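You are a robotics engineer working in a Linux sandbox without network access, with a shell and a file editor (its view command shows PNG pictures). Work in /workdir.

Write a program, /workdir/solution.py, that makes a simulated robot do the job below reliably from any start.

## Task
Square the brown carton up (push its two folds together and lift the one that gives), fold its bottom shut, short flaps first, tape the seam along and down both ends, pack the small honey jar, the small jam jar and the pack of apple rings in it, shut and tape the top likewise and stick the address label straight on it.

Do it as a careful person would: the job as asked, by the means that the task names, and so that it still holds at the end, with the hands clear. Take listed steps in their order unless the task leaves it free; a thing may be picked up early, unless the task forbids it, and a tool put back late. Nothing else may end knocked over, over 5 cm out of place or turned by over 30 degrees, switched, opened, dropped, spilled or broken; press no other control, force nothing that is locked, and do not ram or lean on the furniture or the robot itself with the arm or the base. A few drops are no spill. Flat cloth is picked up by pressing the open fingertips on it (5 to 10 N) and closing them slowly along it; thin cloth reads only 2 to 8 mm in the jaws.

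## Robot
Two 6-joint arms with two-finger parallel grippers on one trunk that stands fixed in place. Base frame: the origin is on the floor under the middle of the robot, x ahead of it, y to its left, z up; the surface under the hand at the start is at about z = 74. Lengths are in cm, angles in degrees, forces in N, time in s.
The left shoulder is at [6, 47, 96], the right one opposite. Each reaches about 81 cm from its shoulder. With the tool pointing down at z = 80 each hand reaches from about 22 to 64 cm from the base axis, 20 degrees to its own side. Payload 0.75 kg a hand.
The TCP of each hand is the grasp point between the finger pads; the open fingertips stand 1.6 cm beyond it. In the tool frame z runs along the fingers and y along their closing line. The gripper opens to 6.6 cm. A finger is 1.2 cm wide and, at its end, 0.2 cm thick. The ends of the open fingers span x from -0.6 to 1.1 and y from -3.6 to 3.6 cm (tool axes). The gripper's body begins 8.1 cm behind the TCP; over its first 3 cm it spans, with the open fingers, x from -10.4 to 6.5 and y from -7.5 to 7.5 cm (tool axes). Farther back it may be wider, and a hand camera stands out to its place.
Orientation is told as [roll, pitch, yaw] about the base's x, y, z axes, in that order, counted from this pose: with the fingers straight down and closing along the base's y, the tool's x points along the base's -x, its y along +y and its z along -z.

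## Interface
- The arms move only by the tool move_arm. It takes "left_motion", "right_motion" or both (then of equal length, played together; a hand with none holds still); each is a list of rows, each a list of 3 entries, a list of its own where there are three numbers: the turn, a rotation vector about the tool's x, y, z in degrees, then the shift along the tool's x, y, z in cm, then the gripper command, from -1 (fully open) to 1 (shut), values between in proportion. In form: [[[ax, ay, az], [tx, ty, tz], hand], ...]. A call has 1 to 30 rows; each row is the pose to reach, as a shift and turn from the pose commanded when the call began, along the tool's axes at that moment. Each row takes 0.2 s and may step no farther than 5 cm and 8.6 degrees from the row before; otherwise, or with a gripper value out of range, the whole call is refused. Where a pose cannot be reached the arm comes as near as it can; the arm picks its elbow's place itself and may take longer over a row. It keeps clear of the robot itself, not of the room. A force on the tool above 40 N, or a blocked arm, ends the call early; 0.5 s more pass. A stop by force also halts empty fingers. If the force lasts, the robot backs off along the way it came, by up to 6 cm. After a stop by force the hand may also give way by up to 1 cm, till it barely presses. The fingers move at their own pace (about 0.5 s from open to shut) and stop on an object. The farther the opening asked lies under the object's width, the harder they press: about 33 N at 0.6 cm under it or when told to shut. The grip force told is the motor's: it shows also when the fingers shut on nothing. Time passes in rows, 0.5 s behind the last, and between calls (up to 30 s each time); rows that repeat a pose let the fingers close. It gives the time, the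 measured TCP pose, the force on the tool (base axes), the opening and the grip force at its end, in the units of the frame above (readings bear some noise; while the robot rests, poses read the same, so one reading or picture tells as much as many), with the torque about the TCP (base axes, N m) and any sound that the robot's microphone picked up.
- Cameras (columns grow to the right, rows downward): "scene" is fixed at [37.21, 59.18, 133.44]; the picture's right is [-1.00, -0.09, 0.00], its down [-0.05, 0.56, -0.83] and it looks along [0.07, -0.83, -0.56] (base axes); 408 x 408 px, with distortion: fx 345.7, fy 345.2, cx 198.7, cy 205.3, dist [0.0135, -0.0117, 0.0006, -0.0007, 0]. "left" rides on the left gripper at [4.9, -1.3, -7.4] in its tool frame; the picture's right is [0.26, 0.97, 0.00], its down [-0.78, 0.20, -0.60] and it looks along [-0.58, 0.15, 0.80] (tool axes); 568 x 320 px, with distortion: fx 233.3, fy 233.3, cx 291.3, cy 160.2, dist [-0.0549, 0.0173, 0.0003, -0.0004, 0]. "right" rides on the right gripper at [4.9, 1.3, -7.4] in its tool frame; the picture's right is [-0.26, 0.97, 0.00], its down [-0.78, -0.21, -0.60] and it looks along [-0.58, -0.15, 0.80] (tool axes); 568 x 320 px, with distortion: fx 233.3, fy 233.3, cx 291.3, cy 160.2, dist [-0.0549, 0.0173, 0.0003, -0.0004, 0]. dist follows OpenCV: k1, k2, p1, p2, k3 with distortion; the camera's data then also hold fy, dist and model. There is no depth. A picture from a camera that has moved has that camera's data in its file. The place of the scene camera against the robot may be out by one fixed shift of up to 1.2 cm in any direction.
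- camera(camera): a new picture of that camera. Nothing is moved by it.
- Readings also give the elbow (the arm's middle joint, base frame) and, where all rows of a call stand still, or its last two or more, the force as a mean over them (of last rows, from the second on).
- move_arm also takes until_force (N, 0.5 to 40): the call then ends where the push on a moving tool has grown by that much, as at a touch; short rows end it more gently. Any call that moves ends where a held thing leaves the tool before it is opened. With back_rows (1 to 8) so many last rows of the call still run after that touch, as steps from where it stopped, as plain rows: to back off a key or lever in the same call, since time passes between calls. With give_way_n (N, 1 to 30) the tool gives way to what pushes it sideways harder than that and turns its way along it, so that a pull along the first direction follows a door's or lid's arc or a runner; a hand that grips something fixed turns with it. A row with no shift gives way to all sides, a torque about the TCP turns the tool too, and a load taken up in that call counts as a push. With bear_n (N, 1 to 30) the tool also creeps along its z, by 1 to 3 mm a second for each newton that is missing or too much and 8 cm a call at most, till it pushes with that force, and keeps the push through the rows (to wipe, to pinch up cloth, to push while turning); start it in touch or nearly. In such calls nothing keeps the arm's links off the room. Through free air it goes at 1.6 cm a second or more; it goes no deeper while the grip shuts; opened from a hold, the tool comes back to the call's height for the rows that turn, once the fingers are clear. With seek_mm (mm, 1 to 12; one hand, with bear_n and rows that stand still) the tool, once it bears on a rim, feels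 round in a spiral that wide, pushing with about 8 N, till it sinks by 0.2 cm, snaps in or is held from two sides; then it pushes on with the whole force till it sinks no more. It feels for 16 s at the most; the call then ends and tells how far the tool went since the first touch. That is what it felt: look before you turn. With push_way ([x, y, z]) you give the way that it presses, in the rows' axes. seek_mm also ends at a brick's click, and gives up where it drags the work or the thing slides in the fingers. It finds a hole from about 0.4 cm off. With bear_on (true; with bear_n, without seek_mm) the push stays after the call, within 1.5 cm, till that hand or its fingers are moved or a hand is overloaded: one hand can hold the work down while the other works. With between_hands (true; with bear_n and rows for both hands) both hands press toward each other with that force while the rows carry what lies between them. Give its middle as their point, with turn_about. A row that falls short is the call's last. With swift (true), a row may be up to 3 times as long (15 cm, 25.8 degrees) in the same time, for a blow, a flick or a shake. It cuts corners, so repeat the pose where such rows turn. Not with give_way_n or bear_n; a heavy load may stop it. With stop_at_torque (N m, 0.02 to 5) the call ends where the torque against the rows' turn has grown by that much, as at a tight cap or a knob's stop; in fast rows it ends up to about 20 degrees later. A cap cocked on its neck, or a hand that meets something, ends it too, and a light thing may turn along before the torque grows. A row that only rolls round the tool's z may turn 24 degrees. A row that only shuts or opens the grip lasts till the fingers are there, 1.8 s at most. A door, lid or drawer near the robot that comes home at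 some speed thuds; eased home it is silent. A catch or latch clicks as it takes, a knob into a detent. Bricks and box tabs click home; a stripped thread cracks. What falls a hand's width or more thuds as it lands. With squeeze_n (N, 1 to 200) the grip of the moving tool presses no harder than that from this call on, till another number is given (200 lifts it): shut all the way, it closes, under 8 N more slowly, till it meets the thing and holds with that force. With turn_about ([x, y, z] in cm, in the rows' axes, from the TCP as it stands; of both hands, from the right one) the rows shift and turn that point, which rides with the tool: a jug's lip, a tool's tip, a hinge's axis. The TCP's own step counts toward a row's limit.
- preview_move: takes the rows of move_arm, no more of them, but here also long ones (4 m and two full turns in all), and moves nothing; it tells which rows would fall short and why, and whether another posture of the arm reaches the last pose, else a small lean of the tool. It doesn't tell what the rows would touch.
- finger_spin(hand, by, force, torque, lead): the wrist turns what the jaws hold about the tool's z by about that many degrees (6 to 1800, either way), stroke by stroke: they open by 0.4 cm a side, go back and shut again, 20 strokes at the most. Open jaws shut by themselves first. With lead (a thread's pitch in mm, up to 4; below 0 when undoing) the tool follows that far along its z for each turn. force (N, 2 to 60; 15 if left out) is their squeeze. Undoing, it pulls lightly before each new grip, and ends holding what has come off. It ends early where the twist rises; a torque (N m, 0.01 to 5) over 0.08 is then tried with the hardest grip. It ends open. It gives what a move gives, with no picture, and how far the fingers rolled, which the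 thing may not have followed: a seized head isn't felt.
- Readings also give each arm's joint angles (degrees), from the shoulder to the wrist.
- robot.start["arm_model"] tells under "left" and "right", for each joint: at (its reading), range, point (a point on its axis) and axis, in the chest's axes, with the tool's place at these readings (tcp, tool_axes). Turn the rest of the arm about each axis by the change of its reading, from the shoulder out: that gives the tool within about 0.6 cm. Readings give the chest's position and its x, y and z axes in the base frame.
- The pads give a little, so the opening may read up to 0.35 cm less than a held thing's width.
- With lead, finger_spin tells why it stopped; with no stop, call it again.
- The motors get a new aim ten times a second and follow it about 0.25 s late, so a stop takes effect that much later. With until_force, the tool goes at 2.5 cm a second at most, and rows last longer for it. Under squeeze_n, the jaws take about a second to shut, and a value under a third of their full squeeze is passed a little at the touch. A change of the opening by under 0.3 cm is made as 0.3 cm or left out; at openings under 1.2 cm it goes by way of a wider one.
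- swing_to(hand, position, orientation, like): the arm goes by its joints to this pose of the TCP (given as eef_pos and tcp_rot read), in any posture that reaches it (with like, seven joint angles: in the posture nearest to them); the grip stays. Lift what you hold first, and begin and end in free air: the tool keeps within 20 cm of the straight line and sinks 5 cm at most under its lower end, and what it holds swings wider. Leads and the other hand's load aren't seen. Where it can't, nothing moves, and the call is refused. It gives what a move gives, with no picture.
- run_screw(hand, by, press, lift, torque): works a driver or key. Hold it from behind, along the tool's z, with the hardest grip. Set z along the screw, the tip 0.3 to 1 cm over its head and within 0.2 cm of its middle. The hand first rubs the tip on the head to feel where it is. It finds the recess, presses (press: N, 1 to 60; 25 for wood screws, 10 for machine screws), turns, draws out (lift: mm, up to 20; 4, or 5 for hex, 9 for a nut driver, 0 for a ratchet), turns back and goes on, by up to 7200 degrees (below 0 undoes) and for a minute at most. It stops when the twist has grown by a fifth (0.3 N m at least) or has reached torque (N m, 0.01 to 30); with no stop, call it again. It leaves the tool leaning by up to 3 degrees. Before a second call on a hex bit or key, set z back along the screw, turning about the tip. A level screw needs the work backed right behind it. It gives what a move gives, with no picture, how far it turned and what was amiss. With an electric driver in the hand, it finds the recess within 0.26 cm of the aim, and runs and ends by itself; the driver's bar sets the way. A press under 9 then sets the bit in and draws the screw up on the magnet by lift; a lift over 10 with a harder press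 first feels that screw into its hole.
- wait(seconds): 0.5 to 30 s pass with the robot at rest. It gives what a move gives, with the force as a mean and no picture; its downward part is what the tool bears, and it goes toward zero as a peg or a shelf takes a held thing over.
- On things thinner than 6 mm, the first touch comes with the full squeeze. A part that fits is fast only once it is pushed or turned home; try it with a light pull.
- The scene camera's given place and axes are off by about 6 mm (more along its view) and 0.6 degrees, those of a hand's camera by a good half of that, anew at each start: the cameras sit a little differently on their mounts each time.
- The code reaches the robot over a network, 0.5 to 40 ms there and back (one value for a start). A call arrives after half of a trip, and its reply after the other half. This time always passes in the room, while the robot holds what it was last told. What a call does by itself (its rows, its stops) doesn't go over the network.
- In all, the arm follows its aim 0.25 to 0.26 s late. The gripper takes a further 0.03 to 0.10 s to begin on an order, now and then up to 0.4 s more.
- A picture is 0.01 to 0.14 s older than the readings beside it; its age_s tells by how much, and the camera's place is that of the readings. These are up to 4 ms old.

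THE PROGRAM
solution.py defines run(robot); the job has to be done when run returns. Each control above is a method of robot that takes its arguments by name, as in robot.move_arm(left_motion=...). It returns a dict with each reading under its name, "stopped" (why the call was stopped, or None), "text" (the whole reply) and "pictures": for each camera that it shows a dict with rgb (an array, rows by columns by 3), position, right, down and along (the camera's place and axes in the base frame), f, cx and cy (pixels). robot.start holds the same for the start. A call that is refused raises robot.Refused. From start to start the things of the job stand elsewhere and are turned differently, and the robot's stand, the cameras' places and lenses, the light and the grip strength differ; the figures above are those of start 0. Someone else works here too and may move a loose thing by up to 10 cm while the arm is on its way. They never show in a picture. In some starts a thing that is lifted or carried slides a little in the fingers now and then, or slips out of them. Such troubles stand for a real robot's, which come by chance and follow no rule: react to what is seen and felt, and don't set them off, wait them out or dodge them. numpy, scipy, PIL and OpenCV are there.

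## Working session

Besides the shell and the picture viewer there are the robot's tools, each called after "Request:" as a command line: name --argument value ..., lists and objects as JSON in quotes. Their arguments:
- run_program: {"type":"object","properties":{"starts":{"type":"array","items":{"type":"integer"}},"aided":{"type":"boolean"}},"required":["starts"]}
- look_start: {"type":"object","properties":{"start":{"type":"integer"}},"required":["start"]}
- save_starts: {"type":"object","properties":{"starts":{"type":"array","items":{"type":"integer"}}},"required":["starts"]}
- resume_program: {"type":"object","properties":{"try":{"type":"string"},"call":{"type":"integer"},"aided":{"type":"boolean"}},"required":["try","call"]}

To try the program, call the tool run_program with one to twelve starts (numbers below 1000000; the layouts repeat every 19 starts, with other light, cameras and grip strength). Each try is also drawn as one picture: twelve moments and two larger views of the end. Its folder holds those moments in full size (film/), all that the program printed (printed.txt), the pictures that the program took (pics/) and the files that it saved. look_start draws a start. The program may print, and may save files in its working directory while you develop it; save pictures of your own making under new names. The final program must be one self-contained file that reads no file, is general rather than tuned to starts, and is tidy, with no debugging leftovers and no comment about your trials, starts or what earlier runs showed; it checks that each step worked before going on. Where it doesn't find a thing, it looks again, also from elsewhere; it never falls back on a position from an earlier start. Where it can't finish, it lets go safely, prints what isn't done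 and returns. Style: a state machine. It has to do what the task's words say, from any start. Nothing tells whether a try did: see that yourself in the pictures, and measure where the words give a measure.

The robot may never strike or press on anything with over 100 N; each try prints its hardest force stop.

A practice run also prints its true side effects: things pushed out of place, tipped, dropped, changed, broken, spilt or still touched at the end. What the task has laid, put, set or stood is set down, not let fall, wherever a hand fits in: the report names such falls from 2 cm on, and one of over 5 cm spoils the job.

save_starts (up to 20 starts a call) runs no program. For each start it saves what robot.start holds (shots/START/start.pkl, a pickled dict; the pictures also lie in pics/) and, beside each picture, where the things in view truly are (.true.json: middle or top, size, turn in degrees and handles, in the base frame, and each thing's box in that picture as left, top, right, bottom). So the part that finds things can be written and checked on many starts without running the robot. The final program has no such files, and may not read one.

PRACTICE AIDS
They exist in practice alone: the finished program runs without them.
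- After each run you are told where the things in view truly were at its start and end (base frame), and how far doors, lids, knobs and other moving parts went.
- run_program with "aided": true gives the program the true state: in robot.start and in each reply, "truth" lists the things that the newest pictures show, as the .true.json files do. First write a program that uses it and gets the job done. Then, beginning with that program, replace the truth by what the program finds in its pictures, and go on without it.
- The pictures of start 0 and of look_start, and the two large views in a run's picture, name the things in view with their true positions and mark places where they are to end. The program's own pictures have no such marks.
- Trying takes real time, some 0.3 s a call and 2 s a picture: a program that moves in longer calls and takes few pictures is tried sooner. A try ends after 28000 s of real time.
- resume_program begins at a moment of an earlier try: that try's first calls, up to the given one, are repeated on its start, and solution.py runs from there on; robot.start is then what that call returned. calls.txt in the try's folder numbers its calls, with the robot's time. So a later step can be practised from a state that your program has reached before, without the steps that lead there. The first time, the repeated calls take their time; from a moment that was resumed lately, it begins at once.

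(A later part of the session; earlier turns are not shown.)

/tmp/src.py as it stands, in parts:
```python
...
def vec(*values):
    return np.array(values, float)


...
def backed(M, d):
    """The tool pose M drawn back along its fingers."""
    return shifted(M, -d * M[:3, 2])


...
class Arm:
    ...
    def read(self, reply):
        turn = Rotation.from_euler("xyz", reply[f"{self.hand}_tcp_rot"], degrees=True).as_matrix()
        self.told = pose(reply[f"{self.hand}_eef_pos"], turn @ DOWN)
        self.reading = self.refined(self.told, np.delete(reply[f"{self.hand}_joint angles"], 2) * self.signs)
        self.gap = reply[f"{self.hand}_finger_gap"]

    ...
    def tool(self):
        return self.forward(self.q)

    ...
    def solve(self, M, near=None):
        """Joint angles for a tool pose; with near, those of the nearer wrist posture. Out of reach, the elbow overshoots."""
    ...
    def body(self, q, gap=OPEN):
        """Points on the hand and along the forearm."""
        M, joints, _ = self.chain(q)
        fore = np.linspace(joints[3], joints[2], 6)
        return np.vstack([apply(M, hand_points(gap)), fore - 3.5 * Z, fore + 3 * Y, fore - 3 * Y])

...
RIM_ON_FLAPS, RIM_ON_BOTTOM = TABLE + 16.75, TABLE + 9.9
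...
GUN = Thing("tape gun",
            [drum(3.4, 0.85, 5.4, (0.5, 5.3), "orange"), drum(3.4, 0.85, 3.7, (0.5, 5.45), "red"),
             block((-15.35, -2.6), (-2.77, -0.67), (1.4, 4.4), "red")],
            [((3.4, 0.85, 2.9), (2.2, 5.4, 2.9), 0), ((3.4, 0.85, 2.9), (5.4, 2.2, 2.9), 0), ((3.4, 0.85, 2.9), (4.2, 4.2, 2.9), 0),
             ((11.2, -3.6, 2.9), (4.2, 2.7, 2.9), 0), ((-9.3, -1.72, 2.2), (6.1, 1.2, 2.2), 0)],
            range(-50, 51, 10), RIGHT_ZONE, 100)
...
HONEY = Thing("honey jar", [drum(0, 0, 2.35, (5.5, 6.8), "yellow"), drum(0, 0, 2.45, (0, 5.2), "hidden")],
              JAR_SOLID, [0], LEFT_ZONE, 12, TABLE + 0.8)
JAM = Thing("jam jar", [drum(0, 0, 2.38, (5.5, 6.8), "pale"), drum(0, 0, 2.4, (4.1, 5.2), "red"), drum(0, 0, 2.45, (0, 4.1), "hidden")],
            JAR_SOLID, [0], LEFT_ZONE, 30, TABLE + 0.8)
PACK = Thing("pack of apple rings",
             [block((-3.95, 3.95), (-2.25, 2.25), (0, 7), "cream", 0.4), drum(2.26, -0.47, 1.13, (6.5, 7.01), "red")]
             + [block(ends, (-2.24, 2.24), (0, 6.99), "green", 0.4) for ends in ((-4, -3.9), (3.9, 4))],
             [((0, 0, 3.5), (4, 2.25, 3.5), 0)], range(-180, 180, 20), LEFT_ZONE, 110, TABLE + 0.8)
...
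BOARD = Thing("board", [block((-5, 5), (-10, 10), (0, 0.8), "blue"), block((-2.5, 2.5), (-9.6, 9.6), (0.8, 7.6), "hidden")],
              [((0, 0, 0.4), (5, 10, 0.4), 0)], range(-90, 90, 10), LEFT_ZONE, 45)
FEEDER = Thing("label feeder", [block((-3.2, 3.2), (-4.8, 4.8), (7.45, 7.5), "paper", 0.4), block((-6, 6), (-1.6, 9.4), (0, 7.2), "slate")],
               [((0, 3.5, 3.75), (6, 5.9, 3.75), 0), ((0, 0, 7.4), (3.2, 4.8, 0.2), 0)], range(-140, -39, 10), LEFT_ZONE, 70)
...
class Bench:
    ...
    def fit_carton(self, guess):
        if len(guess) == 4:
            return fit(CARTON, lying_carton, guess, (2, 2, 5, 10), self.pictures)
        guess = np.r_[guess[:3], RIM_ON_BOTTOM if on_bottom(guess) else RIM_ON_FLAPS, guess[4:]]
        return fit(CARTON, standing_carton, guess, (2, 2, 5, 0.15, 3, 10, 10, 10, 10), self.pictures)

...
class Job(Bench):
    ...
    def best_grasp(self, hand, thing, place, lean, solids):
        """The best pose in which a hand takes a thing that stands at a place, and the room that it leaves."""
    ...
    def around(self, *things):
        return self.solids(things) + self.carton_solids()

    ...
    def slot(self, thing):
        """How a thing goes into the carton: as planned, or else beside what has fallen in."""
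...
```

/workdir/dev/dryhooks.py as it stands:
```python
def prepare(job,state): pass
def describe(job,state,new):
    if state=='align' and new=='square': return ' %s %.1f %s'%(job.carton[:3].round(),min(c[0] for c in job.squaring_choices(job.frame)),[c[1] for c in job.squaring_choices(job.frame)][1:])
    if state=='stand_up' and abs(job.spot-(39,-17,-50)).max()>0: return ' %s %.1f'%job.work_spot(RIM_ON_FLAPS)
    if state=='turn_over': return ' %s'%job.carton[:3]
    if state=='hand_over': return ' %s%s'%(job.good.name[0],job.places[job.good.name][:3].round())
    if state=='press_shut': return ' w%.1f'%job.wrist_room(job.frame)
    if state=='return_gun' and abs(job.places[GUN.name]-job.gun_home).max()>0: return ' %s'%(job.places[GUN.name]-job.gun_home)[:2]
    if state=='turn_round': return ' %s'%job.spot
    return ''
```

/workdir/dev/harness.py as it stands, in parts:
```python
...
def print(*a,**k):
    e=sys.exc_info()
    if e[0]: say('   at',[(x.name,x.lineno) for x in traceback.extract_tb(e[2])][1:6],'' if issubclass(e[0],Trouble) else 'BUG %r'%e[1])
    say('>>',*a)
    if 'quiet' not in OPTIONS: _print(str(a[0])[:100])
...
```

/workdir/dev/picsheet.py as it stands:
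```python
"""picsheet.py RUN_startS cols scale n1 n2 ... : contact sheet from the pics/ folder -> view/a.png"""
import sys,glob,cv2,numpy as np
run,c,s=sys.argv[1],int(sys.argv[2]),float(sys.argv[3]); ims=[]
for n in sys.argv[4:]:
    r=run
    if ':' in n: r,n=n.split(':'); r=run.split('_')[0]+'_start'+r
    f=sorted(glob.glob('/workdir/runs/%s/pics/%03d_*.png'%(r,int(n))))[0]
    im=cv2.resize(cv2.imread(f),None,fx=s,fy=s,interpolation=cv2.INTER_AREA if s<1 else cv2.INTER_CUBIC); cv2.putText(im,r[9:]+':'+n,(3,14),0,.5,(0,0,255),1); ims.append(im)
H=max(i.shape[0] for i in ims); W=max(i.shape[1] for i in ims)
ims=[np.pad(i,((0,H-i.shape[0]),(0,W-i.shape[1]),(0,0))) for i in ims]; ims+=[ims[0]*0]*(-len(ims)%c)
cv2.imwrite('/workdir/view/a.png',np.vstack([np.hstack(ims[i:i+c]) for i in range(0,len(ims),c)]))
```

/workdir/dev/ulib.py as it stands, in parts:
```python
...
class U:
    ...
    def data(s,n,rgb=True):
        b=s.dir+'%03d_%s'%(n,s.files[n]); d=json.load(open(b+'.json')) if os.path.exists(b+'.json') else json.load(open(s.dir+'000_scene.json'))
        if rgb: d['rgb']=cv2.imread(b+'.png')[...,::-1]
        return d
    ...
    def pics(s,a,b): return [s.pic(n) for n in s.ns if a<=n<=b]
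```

```bash
cd /workdir && cat dev/dry2.py | cut -c1-240; cat > /tmp/a.py <<'E'
exec(open('/workdir/dev/ulib.py').read())
u=U('089_start438'); j=u.job
print(u.place, j.eyes.errors if hasattr(j.eyes,'errors') else '')
print({h:a.offset for h,a in j.arms.items()})
j.near_edge=25; j.right_edge=-70
j.places={HONEY.name:vec(34.6,4.4,0,HONEY.foot),JAM.name:vec(33.1,11.5,0,JAM.foot),PACK.name:vec(31.5,18.7,12,PACK.foot),BOARD.name:vec(33.1,11.5,12,74),FEEDER.name:vec(57,10.6,30,74),GUN.name:vec(44.2,-45.8,0,74)}
j.carton=j.before=vec(39.1,-17.4,-50,RIM_ON_BOTTOM,90,0,0,0,0)
j.pictures=u.pics(431,435); print(j.fit_carton(j.carton))
j.carton=j.fit_carton(j.carton)[0]
good=j.slot(HONEY); M,room=j.best_grasp('right',HONEY,j.places[HONEY.name],good.lean,j.around(HONEY)); a=j.arms['right']
print(M,room); print(a.solve(backed(M,9)),a.solve(M),a.solve(j.perches['right']),j.arms['left'].solve(j.perches['left']),j.perches['left'])
E
python3 /tmp/a.py
```

```text
"""dry2.py LAYOUTS [stop=STATE] [v=1]: kinematic dry run with perfect perception; prints least room/margins per state"""
exec(open('/workdir/dev/vlib.py').read())
import traceback
LAY=pickle.load(open('/workdir/dev/layouts.pkl','rb')); O=dict(a.split('=') for a in sys.argv[2:])
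ST0=pickle.load(open('/workdir/shots/0/start.pkl','rb'))
Arm.STIFFNESS=Arm.STIFFNESS*1e6
class Fake:
    class Refused(Exception): pass
    def __init__(s):
        s.start=ST0; s.st={k:v for k,v in ST0.items() if k!='pictures'}; s.k={h:Arm(h,ST0) for h in HANDS}; s.q={h:a.q for h,a in s.k.items()}; s.cmd={h:a.told for h,a in s.k.items()}; s.n=0; s.reset(); s.job=None
    def reset(s): s.worst={}
    def note(s,k,v):
        if v<s.worst.get(k,(99,))[0]:
            fr=sys._getframe(1); w=''
            while fr:
                if fr.f_code.co_name==s.state: w=fr.f_lineno
                fr=fr.f_back
            s.worst[k]=v,w
    def rep(s): s.n+=1; return dict(s.st,text='heard: rip',stopped=None)
    def put(s,h,q):
        a=s.k[h]; s.q[h]=q; M=a.forward(q); s.st[h+'_eef_pos']=M[:3,3]; s.st[h+'_tcp_rot']=Rotation.from_matrix(M[:3,:3]@DOWN).as_euler('xyz',degrees=True); s.st[h+'_joint angles']=np.insert(q*a.signs,2,0)
        s.note('lim'+h[0],a.margin(q)); s.note('q5'+h[0],abs(q[4]))
        if s.job.places: s.note('room'+h[0],clearance(a.body(q,s.job.arms[h].jaws),s.job.solids(s.without())))
        o=HANDS[h=='left']; P,Q=a.body(q)[::2],s.k[o].body(s.q[o])[::2]; s.note('hands',np.linalg.norm(P[:,None]-Q,axis=2).min())
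    def without(s): return {'take_gun':[GUN],'tape':[GUN],'return_gun':[GUN],'hand_over':GOODS,'put_in':GOODS,'take_label':[FEEDER]}.get(s.state,())
    def move_arm(s,left_motion=None,right_motion=None,**k):
        ms={h:m for h,m in(('left',left_motion),('right',right_motion)) if m}; C=dict(s.cmd)
        for i in range(len(next(iter(ms.values())))):
            for h,m in ms.items():
                s.cmd[h]=M=C[h]@pose(m[i][1],from_rotvec(m[i][0])); q=s.k[h].solve(M,s.q[h])
                if q[2]<14: s.note('unreach'+h[0],-1); continue
                s.note('jump'+h[0],40-abs(q-s.q[h]).max()); s.put(h,q-Arm.SAG); s.st[h+'_finger_gap']=3.3*(1-m[i][2])
        return s.rep()
    def swing_to(s,hand,position,orientation,like):
        s.cmd[hand]=M=pose(position,Rotation.from_euler('xyz',orientation,degrees=True).as_matrix()@DOWN); q0=s.q[hand]; q=s.k[hand].solve(M,np.delete(like,2)*s.k[hand].signs)
        for x in np.linspace(q0,q,6)[1:]:
            w=s.worst.get('q5'+hand[0]); s.put(hand,x); s.worst.pop('q5'+hand[0],0)
            if w: s.worst['q5'+hand[0]]=w
        return s.rep()
    def wait(s,seconds): return s.rep()
class Dry(Job):
    def look(s): return []
    def find_carton(s): s.carton=np.array(s.carton,float); s.before=s.carton.copy()
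    def tape_seen(s): return np.ones(14)
    def see_label(s): return np.eye(4)
    def check_label(s): s.labelled=True; return "assess"
    def step(s,state): s.visits[state]+=1; assert s.visits[state]<60; return getattr(s,state)()
    def close_look(s,thing,hand): return np.eye(4)
    def check_grip(s,*a): pass
    def miss(s,hand): return np.zeros(3)
    def find_things(s,*a): pass
    def see_gun(s): pass
    def confirm_carton(s,*a): pass
    def gone(s,t): return False
    def shot(s): pass
exec(open('/workdir/dev/dryhooks.py').read())
EDGES=list(zip([25.25,25,25,25,20,29.75,24.5,25.5,30.75,25.25,24.75,24.75,24.75,24.5,25.25,20,25,30,24.75],[-76,-76,-86.3,-70.2,-71.2,-81.2,-71,-81.3,-75.7,-86,-71.4,-66.1,-76.2,-70.7,-76,-71.5,-80.2,-81,-70.7]))
_reach=Arm.reach
def reach(s,M,near):
    q=_reach(s,M,near); f.note('eas'+s.hand[0],-distance(s.forward(q),M)[1]); return q
Arm.reach=reach
for st in (range(19) if sys.argv[1]=='all' else map(int,sys.argv[1].split(','))):
    f=Fake(); job=f.job=Dry(f); f.state='park'; job.choose_perches(Picture('scene',ST0['pictures']['scene'])); job.park(*HANDS)
    job.places={k:np.array(v) for k,v in LAY[st]['places'].items()}; job.carton=np.r_[LAY[st]['flat'],2]; job.gun_home=job.places[GUN.name]; job.near_edge,job.right_edge=EDGES[st]; job.eyes.take=lambda eye:None; state='assess'; t0=time.time
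    if 'goto' in O: state=O['goto']; prepare(job,state)
    try:
        while state not in('done',O.get('stop')):
            f.state=state; f.reset(); t1=time.time(); new=job.step(state)
            bad=['%s %.1f@%s'%(k,*v) for k,v in f.worst.items() if v[0]<{'eas':-4,'lim':-1,'q5':10,'roo':-0.1,'han':.8,'jum':15,'unr':0}[k[:3] if k[:2]!='q5' else 'q5']]
            info=describe(job,state,new)
            if bad or info or 'v' in O: out.append('%s%s%s%s'%(state,info,' [%s]'%', '.join(bad) if bad else '',' %.0fs'%(time.time()-t1) if time.time()-t1>8 else ''))
            state=new
    except Exception as e: out.append('FAIL %s %r %s'%(state,e,[x.lineno for x in traceback.extract_tb(e.__traceback__)][2:]))
    print(st,' | '.join(out),'n=%d'%f.n,flush=True)
[  46.48  -19.86 -111.76] [[ 0.4  -0.12  0.26 -0.51  1.14 -0.76]
 [ 0.11  0.28  0.02 -0.11  0.05  0.  ]
 [ 0.09  0.36 -0.43  0.08 -0.12 -0.12]
 [-0.21 -0.02  0.08  2.58 -1.05 -2.  ]
 [-0.19 -0.14 -0.02 -0.04 -0.05 -0.  ]
 [ 0.21  0.13 -0.18  0.02  0.16  0.04]
 [ 0.3  -0.5  -1.57  0.41  0.04  0.  ]]
{'left': array([ 0.4 , -0.12,  0.26, -0.51,  1.14, -0.76]), 'right': array([-0.21, -0.02,  0.08,  2.58, -1.05, -2.  ])}
(array([ 39.04, -16.98, -50.51,  83.72,  89.64,  -0.15,   0.43,   0.1 ,  -0.29]), array([0.04, 0.06, 0.3 , 0.06, 0.39, 0.81, 1.32, 1.44, 1.01]), array([[132, 131],
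       [120, 112],
       [141, 135]]))
[[-0.5  -0.87  0.03 34.54]
 [-0.86  0.5   0.06  4.3 ]
 [-0.07  0.   -1.   81.  ]
 [ 0.    0.    0.    1.  ]] 1.5
[60.83 50.39 40.77  0.01 84.82  0.83] [60.83 56.42 46.45  0.01 73.12  0.83] [-15.84   0.44  77.58  51.56 109.72  74.44] [-20.8   15.49  94.22 -69.09  74.52 -29.43] [[ -0.76  -0.62  -0.19  41.51]
 [ -0.13   0.44  -0.89  14.62]
 [  0.64  -0.65  -0.41 105.  ]
 [  0.     0.     0.     1.  ]]
```

```bash
cd /workdir && cat >> /tmp/a.py <<'E'
l=j.arms['left']
for n in (433,449): 
    u.pic(n); print(n,l.q,l.tool[:3,3])
for b in (9,4.5,0):
    P=a.body(a.solve(backed(M,b))); Q=l.body(l.q); print(b,np.linalg.norm(P[:,None]-Q,axis=2).min())
for s in range(430,442):
    try:
        v=U('089_start%d'%s,False); print(s,v.job.perches['left'][:3,3],v.job.perches['left'][:3,2],v.job.perches['right'][:3,3], v.data(1,False)['position'])
    except Exception as e: print(s,e)
E
python3 /tmp/a.py | tail -18; python3 dev/picsheet.py 089_start438 2 1.2 431 433 397 394
```

```text
 [  0.     0.     0.     1.  ]]
433 [-21.15  17.42  93.92 -68.13  73.57 -28.74] [ 41.81  14.08 103.23]
449 [-21.13  17.23  93.91 -68.12  73.61 -28.77] [ 41.78  14.11 103.38]
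9 1.0605808969819415
4.5 0.9699010376408418
0 2.851190003910124
430 [ 48.97  30.53 112.98] [-0.18 -0.94 -0.29] [ 41.55 -39.4  104.43] [40.17, 62.38, 152.72]
431 [ 41.51  14.62 105.  ] [-0.19 -0.89 -0.41] [ 47.29 -41.45 119.81] [31.3, -107.8, 167.01]
432 [ 41.51  14.62 105.  ] [-0.19 -0.89 -0.41] [ 47.29 -41.45 119.81] [26.55, -61.38, 153.01]
433 [ 41.51  14.62 105.  ] [-0.19 -0.89 -0.41] [ 32.9  -45.23 104.95] [29.26, -77.42, 185.11]
434 [ 41.51  14.62 105.  ] [-0.19 -0.89 -0.41] [ 39.98 -41.52 119.36] [7.12, -74.89, 140.47]
435 [ 41.51  14.62 105.  ] [-0.19 -0.89 -0.41] [ 30.89 -41.44 119.43] [38.73, -76.9, 153.35]
436 [ 41.51  14.62 105.  ] [-0.19 -0.89 -0.41] [ 31.16 -45.99 112.04] [34.79, -60.56, 148.56]
437 [ 41.51  14.62 105.  ] [-0.19 -0.89 -0.41] [ 47.29 -41.45 119.81] [20.97, -70.83, 140.74]
438 [ 41.51  14.62 105.  ] [-0.19 -0.89 -0.41] [ 39.98 -41.52 119.36] [11.37, -74.9, 139.41]
439 [ 41.51  14.62 105.  ] [-0.19 -0.89 -0.41] [ 47.29 -41.45 119.81] [25.76, -82.08, 149.55]
440 [ 41.51  14.62 105.  ] [-0.19 -0.89 -0.41] [ 41.55 -39.4  104.43] [0.76, 30.35, 165.27]
441 [ 41.51  14.62 105.  ] [-0.19 -0.89 -0.41] [ 39.98 -41.52 119.36] [-2.62, -84.94, 159.85]
```

```bash
cd /workdir && for f in runs/0{69,74,76,84,85,88}*/full.txt; do grep -q "found no way" $f && { echo == $f; grep -B1 -A2 "found no way" $f | cut -c1-200 | head -12; }; done; grep -h "meet the robot\|other arm\|other hand" runs/0[78]*/full.txt runs/08*/printed.txt | cut -c1-200 | head -20
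```

```text
== runs/069_start21/full.txt
414 18m choose_good>hand_over
  !! 424 swing_to refused it found no way there; nothing moved
432 19m hand_over>assess
     moved 433 brown carton (44 -12 79) (36 -14 79) -35.0 90
== runs/069_start6/full.txt
729 29m assess>press_shut true(38.8 -17.5 -49.0)(90 46 87 47 87)
  !! 730 swing_to refused it found no way there; nothing moved
742 30m press_shut>take_gun true(38.8 -17.6 -49.2)(90 90 90 90 90)
753 31m take_gun>tape
== runs/074_start26/full.txt
158 6m assess>stand_up true(50.2 -28.5 -71.8 91.4)
  !! 169 swing_to refused it found no way there; nothing moved
180 7m stand_up>assess
     moved 181 brown carton (47 -22 74) (32 -21 86) -50.0 90
== runs/074_start51/full.txt
219 8m assess>stand_up true(53.0 -24.2 -72.7 91.5)
  !! 230 swing_to refused it found no way there; nothing moved
241 9m stand_up>assess
     moved 242 brown carton (51 -18 74) (34 -22 86) -50.0 90
--
748 32m assess>take_label true(39.6 -17.5 -49.2)(90 90 90 90 90)
  !! 765 swing_to refused it found no way there; nothing moved
775 33m take_label>stick_label
     moved 776 address label (58 18 82) (42 -15 91) -139.0 29
== runs/076_start203/full.txt
186 6m assess>stand_up true(51.4 -24.3 -72.9 91.4)
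  !! 197 swing_to refused it found no way there; nothing moved
207 7m stand_up>assess
     moved 208 brown carton (50 -18 74) (35 -23 86) -50.0 90
== runs/084_start29/full.txt
191 8m assess>stand_up true(53.0 -24.5 -73.7 91.4)
  !! 202 swing_to refused it found no way there; nothing moved
213 9m stand_up>assess
     moved 214 brown carton (51 -18 74) (33 -21 86) -50.0 90
== runs/084_start311/full.txt
167 7m assess>stand_up true(50.2 -28.7 -72.0 91.4)
  !! 178 swing_to refused it found no way there; nothing moved
188 8m stand_up>assess
     moved 189 brown carton (48 -22 74) (33 -22 86) -50.0 90
== runs/085_start311/full.txt
167 6m assess>stand_up true(50.4 -28.3 -71.9 91.4)
  !! 178 swing_to refused it found no way there; nothing moved
188 6m stand_up>assess
     moved 189 brown carton (48 -22 74) (33 -22 86) -51.0 90
== runs/088_start311/full.txt
165 6m assess>stand_up true(50.2 -28.5 -72.5 91.4)
  !! 177 swing_to refused it found no way there; nothing moved
187 6m stand_up>assess
     moved 188 brown carton (47 -22 74) (33 -22 86) -50.0 90
== runs/088_start407/full.txt
RESULT 1 OK (52.7 -45.3 76.9) yaw 1 tilt 0
  !! 495 swing_to refused it found no way there; nothing moved
DROP (63 -56 97)
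507 22m recover>assess
  !! 440 fetch_gun:1882 right hand out of reach, approached as far as the arm can: row 7 (row 7: the arm would meet the robot's body; short by 0.9 cm and 
>> fetch_gun: right hand out of reach, approached as far as the arm can: row 7 (row 7: the arm would meet the robot's body; short by 0.9 cm and 0.0 degrees)
  !! 501 fetch_gun:1882 right hand out of reach, approached as far as the arm can: row 7 (row 7: the arm would meet the robot's body; short by 1.1 cm and 
>> fetch_gun: right hand out of reach, approached as far as the arm can: row 7 (row 7: the arm would meet the robot's body; short by 1.1 cm and 0.0 degrees)
  !! 564 fetch_gun:1882 right hand out of reach, approached as far as the arm can: row 7 (row 7: the arm would meet the robot's body; short by 1.4 cm and 
>> fetch_gun: right hand out of reach, approached as far as the arm can: row 7 (row 7: the arm would meet the robot's body; short by 1.4 cm and 0.0 degrees)
  !! 626 fetch_gun:1882 right hand out of reach, approached as far as the arm can: row 7 (row 7: the arm would meet the robot's body; short by 1.4 cm and 
>> fetch_gun: right hand out of reach, approached as far as the arm can: row 7 (row 7: the arm would meet the robot's body; short by 1.4 cm and 0.0 degrees)
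```

```bash
cd /workdir && ls runs/089_start437/pics | grep png | tr '\n' ' ' | cut -c1300-2700; sed -n 480,560p runs/089_start437/calls.txt | tr '\n' ';'
```

```text
ng 1207_right.png 1211_right.png 1214_right.png 1217_right.png 1220_scene.png 1224_left.png 1227_left.png 1231_left.png 1235_left.png 1239_left.png 123_left.png 1243_left.png 1246_left.png 1247_scene.png 1251_left.png 1254_left.png 1257_left.png 1262_left.png 1265_scene.png 1267_left.png 1269_right.png 1273_right.png 1277_right.png 1280_right.png 1284_right.png 1287_scene.png 128_left.png 1290_left.png 1294_left.png 1298_left.png 1302_left.png 1305_left.png 1309_left.png 1313_left.png 1314_scene.png 1318_left.png 131_left.png 1322_left.png 1326_left.png 1330_left.png 1333_scene.png 1335_left.png 1337_right.png 1341_right.png 1344_right.png 1347_right.png 1350_right.png 1352_scene.png 1355_left.png 135_scene.png 1360_left.png 1363_left.png 1367_left.png 1371_left.png 1375_left.png 1379_left.png 137_left.png 1380_scene.png 1384_left.png 1387_left.png 1391_left.png 1394_left.png 1396_scene.png 1398_left.png 139_right.png 1400_right.png 1404_right.png 1407_right.png 1410_right.png 1414_right.png 1417_scene.png 1421_left.png 1424_left.png 1427_left.png 142_scene.png 1431_left.png 1434_left.png 1437_left.png 1441_left.png 1442_scene.png 1446_left.png 1449_left.png 144_left.png 1453_left.png 1456_left.png 1458_scene.png 1460_left.png 1462_right.png 1466_right.png 1470_right.png 1474_right.png 1477_right.png 1479_scene.png 1482_left.png 1486_left.png 1489_left.png 1493_left.png 1497_lef
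480 751.2 s swing_to;481 752.2 s wait;482 752.3 s camera;483 753.6 s swing_to;484 755.0 s swing_to;485 756.0 s wait;486 756.0 s camera;487 760.2 s swing_to;488 762.1 s swing_to;489 764.8 s swing_to;490 766.4 s swing_to;491 767.5 s move_arm;492 767.5 s camera;493 768.5 s wait;494 768.6 s camera;495 770.1 s move_arm;496 772.1 s move_arm;497 773.4 s move_arm;498 780.0 s move_arm;499 781.1 s move_arm;500 782.2 s move_arm;501 783.7 s move_arm;502 785.1 s move_arm;503 786.4 s move_arm;504 788.2 s swing_to;505 791.0 s swing_to;506 793.6 s swing_to;507 794.6 s wait;508 794.6 s camera;509 795.9 s swing_to;510 797.2 s swing_to;511 798.2 s wait;512 798.2 s camera;513 800.4 s swing_to;514 802.5 s swing_to;515 803.5 s wait;516 803.5 s camera;517 804.8 s swing_to;518 806.1 s swing_to;519 807.1 s wait;520 807.1 s camera;521 808.8 s swing_to;522 811.8 s camera;523 813.5 s swing_to;524 815.0 s swing_to;525 816.0 s wait;526 816.1 s camera;527 817.6 s swing_to;528 819.2 s swing_to;529 820.2 s wait;530 820.2 s camera;531 821.7 s swing_to;532 823.1 s swing_to;533 824.1 s wait;534 824.1 s camera;535 826.7 s swing_to;536 827.7 s wait;537 827.7 s camera;538 830.0 s swing_to;539 831.0 s wait;540 831.0 s camera;541 832.3 s swing_to;542 833.6 s swing_to;543 834.6 s wait;544 834.6 s camera;545 836.2 s swing_to;546 837.2 s wait;547 837.2 s camera;548 845.6 s camera;549 848.3 s swing_to;550 851.0 s swing_to;551 852.0 s wait;552 852.0 s camera;553 854.1 s swing_to;554 856.3 s swing_to;555 857.3 s wait;556 857.3 s camera;557 859.2 s swing_to;558 860.2 s wait;559 860.2 s camera;560 861.9 s swing_to;
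```

```bash
cd /workdir && ls runs/089_start437/pics | grep png | sort -n | awk -F_ '$1>385 && $1<530' | tr '\n' ' '; sed -n 385,480p runs/089_start437/calls.txt | tr '\n' ';'
```

```text
387_scene.png 403_scene.png 405_left.png 407_right.png 410_scene.png 412_left.png 421_scene.png 423_left.png 425_right.png 429_scene.png 431_left.png 441_scene.png 443_left.png 445_right.png 450_scene.png 452_right.png 460_scene.png 462_left.png 464_right.png 468_right.png 472_right.png 476_right.png 480_right.png 482_scene.png 485_left.png 488_left.png 492_left.png 496_left.png 499_left.png 502_left.png 505_left.png 506_scene.png 510_left.png 513_left.png 517_left.png 521_left.png 527_scene.png 529_left.png 385 635.5 s move_arm;386 635.5 s camera;387 636.5 s wait;388 636.6 s camera;389 637.6 s wait;390 637.6 s camera;391 640.2 s swing_to;392 641.6 s swing_to;393 642.7 s move_arm;394 642.7 s camera;395 643.8 s wait;396 643.8 s camera;397 645.4 s move_arm;398 647.3 s move_arm;399 648.6 s move_arm;400 654.0 s move_arm;401 655.1 s move_arm;402 656.5 s move_arm;403 657.8 s move_arm;404 659.1 s move_arm;405 661.1 s swing_to;406 661.1 s camera;407 662.1 s wait;408 662.2 s camera;409 663.2 s wait;410 663.2 s camera;411 665.2 s swing_to;412 666.7 s swing_to;413 667.7 s swing_to;414 668.8 s move_arm;415 668.9 s camera;416 669.9 s wait;417 669.9 s camera;418 671.5 s move_arm;419 673.4 s move_arm;420 675.9 s move_arm;421 678.4 s move_arm;422 679.9 s swing_to;423 681.3 s swing_to;424 682.3 s move_arm;425 682.3 s camera;426 683.3 s wait;427 683.3 s camera;428 684.4 s wait;429 684.4 s camera;430 687.3 s swing_to;431 689.7 s swing_to;432 690.7 s wait;433 690.7 s camera;434 692.1 s swing_to;435 693.4 s swing_to;436 694.5 s wait;437 694.5 s camera;438 696.9 s swing_to;439 699.2 s swing_to;440 700.2 s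 wait;441 700.2 s camera;442 701.5 s swing_to;443 702.8 s swing_to;444 703.8 s wait;445 703.8 s camera;446 705.5 s swing_to;447 708.2 s camera;448 710.5 s swing_to;449 711.5 s wait;450 711.5 s camera;451 713.4 s swing_to;452 714.4 s wait;453 714.4 s camera;454 715.7 s swing_to;455 716.9 s swing_to;456 717.9 s wait;457 718.0 s camera;458 719.4 s swing_to;459 720.8 s swing_to;460 721.9 s wait;461 721.9 s camera;462 723.8 s swing_to;463 724.8 s wait;464 724.8 s camera;465 726.6 s swing_to;466 727.6 s wait;467 727.6 s camera;468 729.4 s swing_to;469 730.4 s wait;470 730.4 s camera;471 737.8 s camera;472 740.5 s swing_to;473 743.1 s swing_to;474 744.1 s wait;475 744.1 s camera;476 745.9 s swing_to;477 746.9 s wait;478 746.9 s camera;479 749.1 s swing_to;480 751.2 s swing_to;
```

```bash
cd /workdir && python3 dev/picsheet.py 089_start437 3 1.0 441 443 445 450 452 460 462 464 468 && cp view/a.png view/b.png && python3 - <<'E'
import json
for n in ('452_right',):
    d=json.load(open('/workdir/runs/089_start437/pics/%s.json'%n)); print(d['position'],d['along'])
E
ls runs/089_start437/film
```

```text
[28.45, 3.1, 91.34] [0.5403, -0.4033, -0.7386]
00_0s.png
01_329s.png
02_669s.png
03_874s.png
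04_1173s.png
05_1395s.png
06_1571s.png
07_1734s.png
08_1890s.png
09_1964s.png
10_2047s.png
11_2109s.png
```

View /workdir/view/b.png

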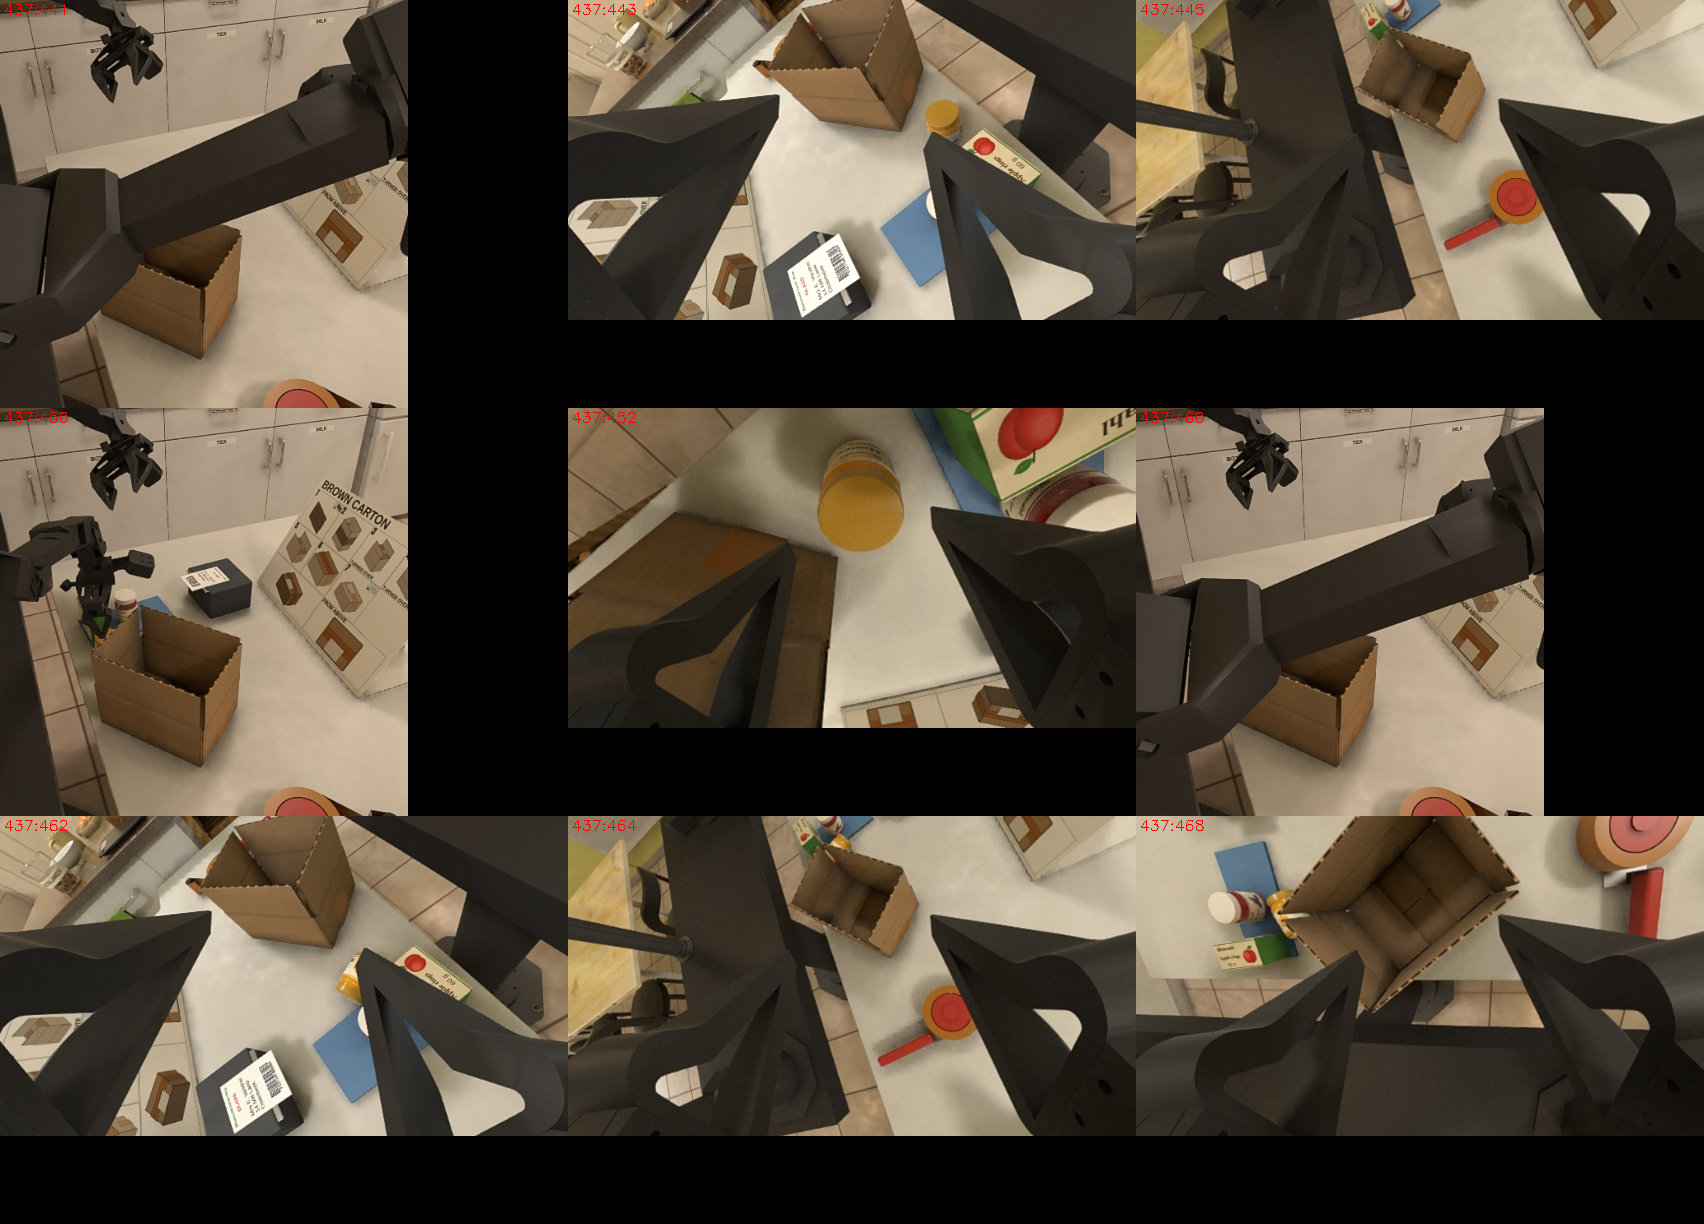

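```bash
cd /workdir && ls runs/089_start437/pics | grep png | sort -n | awk -F_ '$1>520 && $1<680' | tr '\n' ' '; python3 dev/picsheet.py 089_start437 3 1.0 510 513 517 521 527 529 $(ls runs/089_start437/pics | grep png | sort -n | awk -F_ '$1>529 && $1<570{print $1}' | head -6)
```

```text
521_left.png 527_scene.png 529_left.png 543_right.png 547_right.png 551_right.png 555_right.png 558_scene.png 562_left.png 566_left.png 570_left.png 573_left.png 576_left.png 580_left.png 583_left.png 584_scene.png 588_left.png 592_left.png 595_left.png 598_left.png 604_scene.png 606_left.png 619_right.png 623_right.png 627_right.png 630_right.png 633_scene.png 636_left.png 640_left.png 643_left.png 647_left.png 650_left.png 653_left.png 657_left.png 658_scene.png 662_left.png 667_left.png 670_left.png 674_left.png 676_scene.png 678_left.png 
```

View /workdir/view/a.png

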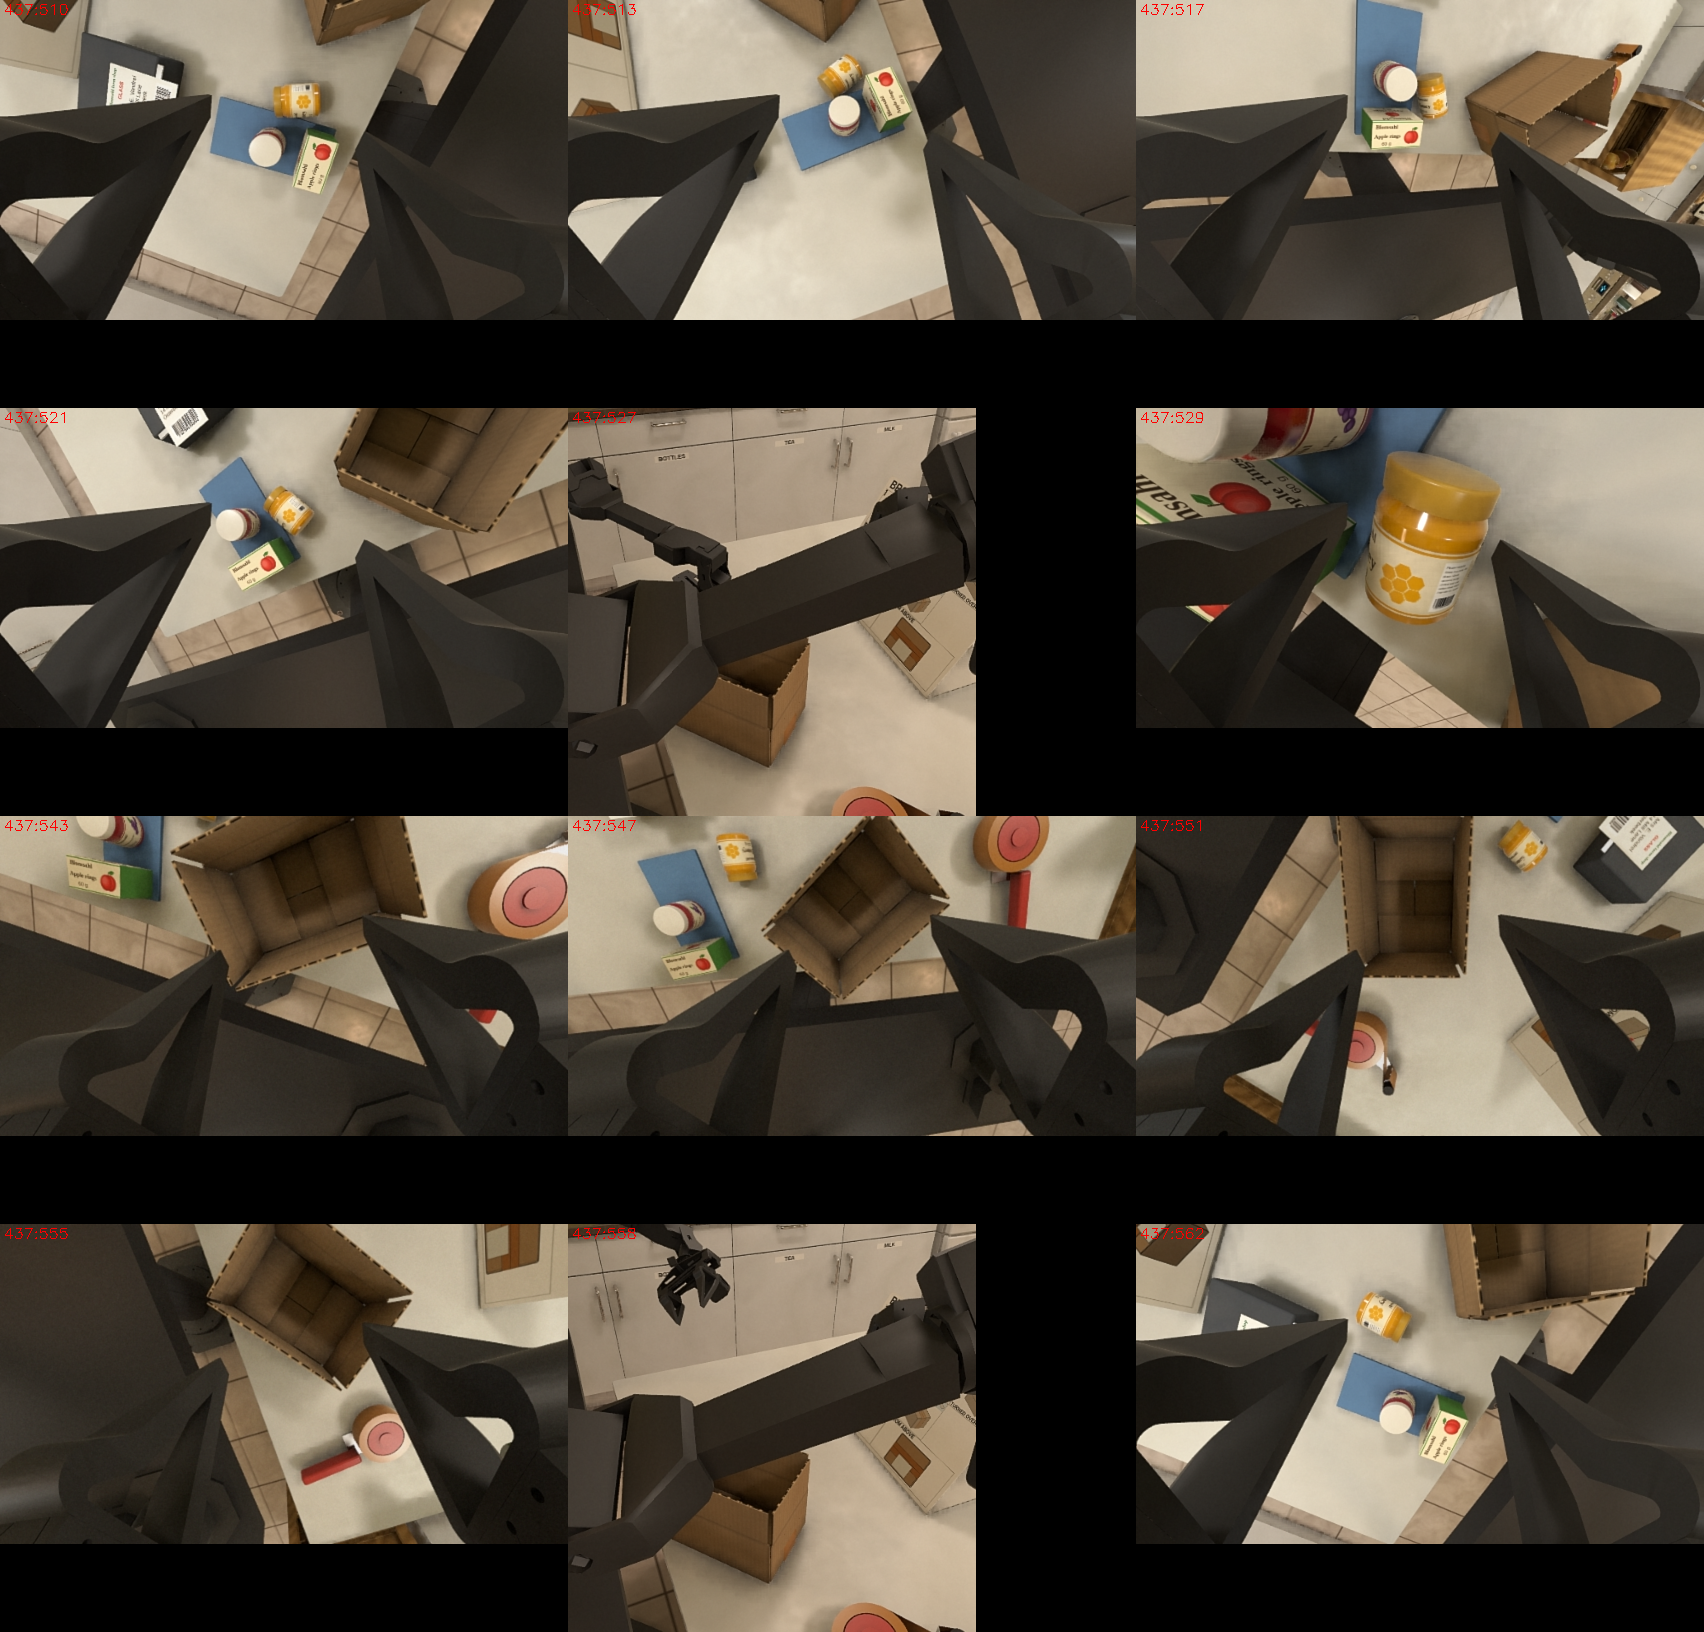

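```bash
cd /workdir && python3 dev/picsheet.py 089_start437 3 0.9 595 598 604 606 619 623 633 636 640 643 658 662; sed -n 560,600p runs/089_start437/calls.txt | tr '\n' ';'
```

```text
560 861.9 s swing_to;561 862.9 s wait;562 862.9 s camera;563 866.0 s swing_to;564 867.9 s swing_to;565 870.6 s swing_to;566 873.0 s swing_to;567 874.1 s move_arm;568 874.1 s camera;569 875.1 s wait;570 875.2 s camera;571 876.7 s move_arm;572 878.6 s move_arm;573 880.0 s move_arm;574 885.7 s move_arm;575 886.8 s move_arm;576 888.2 s move_arm;577 889.5 s move_arm;578 891.0 s move_arm;579 892.2 s swing_to;580 894.9 s swing_to;581 897.4 s swing_to;582 898.4 s wait;583 898.5 s camera;584 899.8 s swing_to;585 901.1 s swing_to;586 902.2 s wait;587 902.2 s camera;588 904.2 s swing_to;589 906.3 s swing_to;590 907.3 s wait;591 907.3 s camera;592 908.9 s swing_to;593 909.9 s wait;594 909.9 s camera;595 911.1 s swing_to;596 912.4 s swing_to;597 914.0 s camera;598 916.6 s swing_to;599 917.6 s wait;600 917.6 s camera;
```

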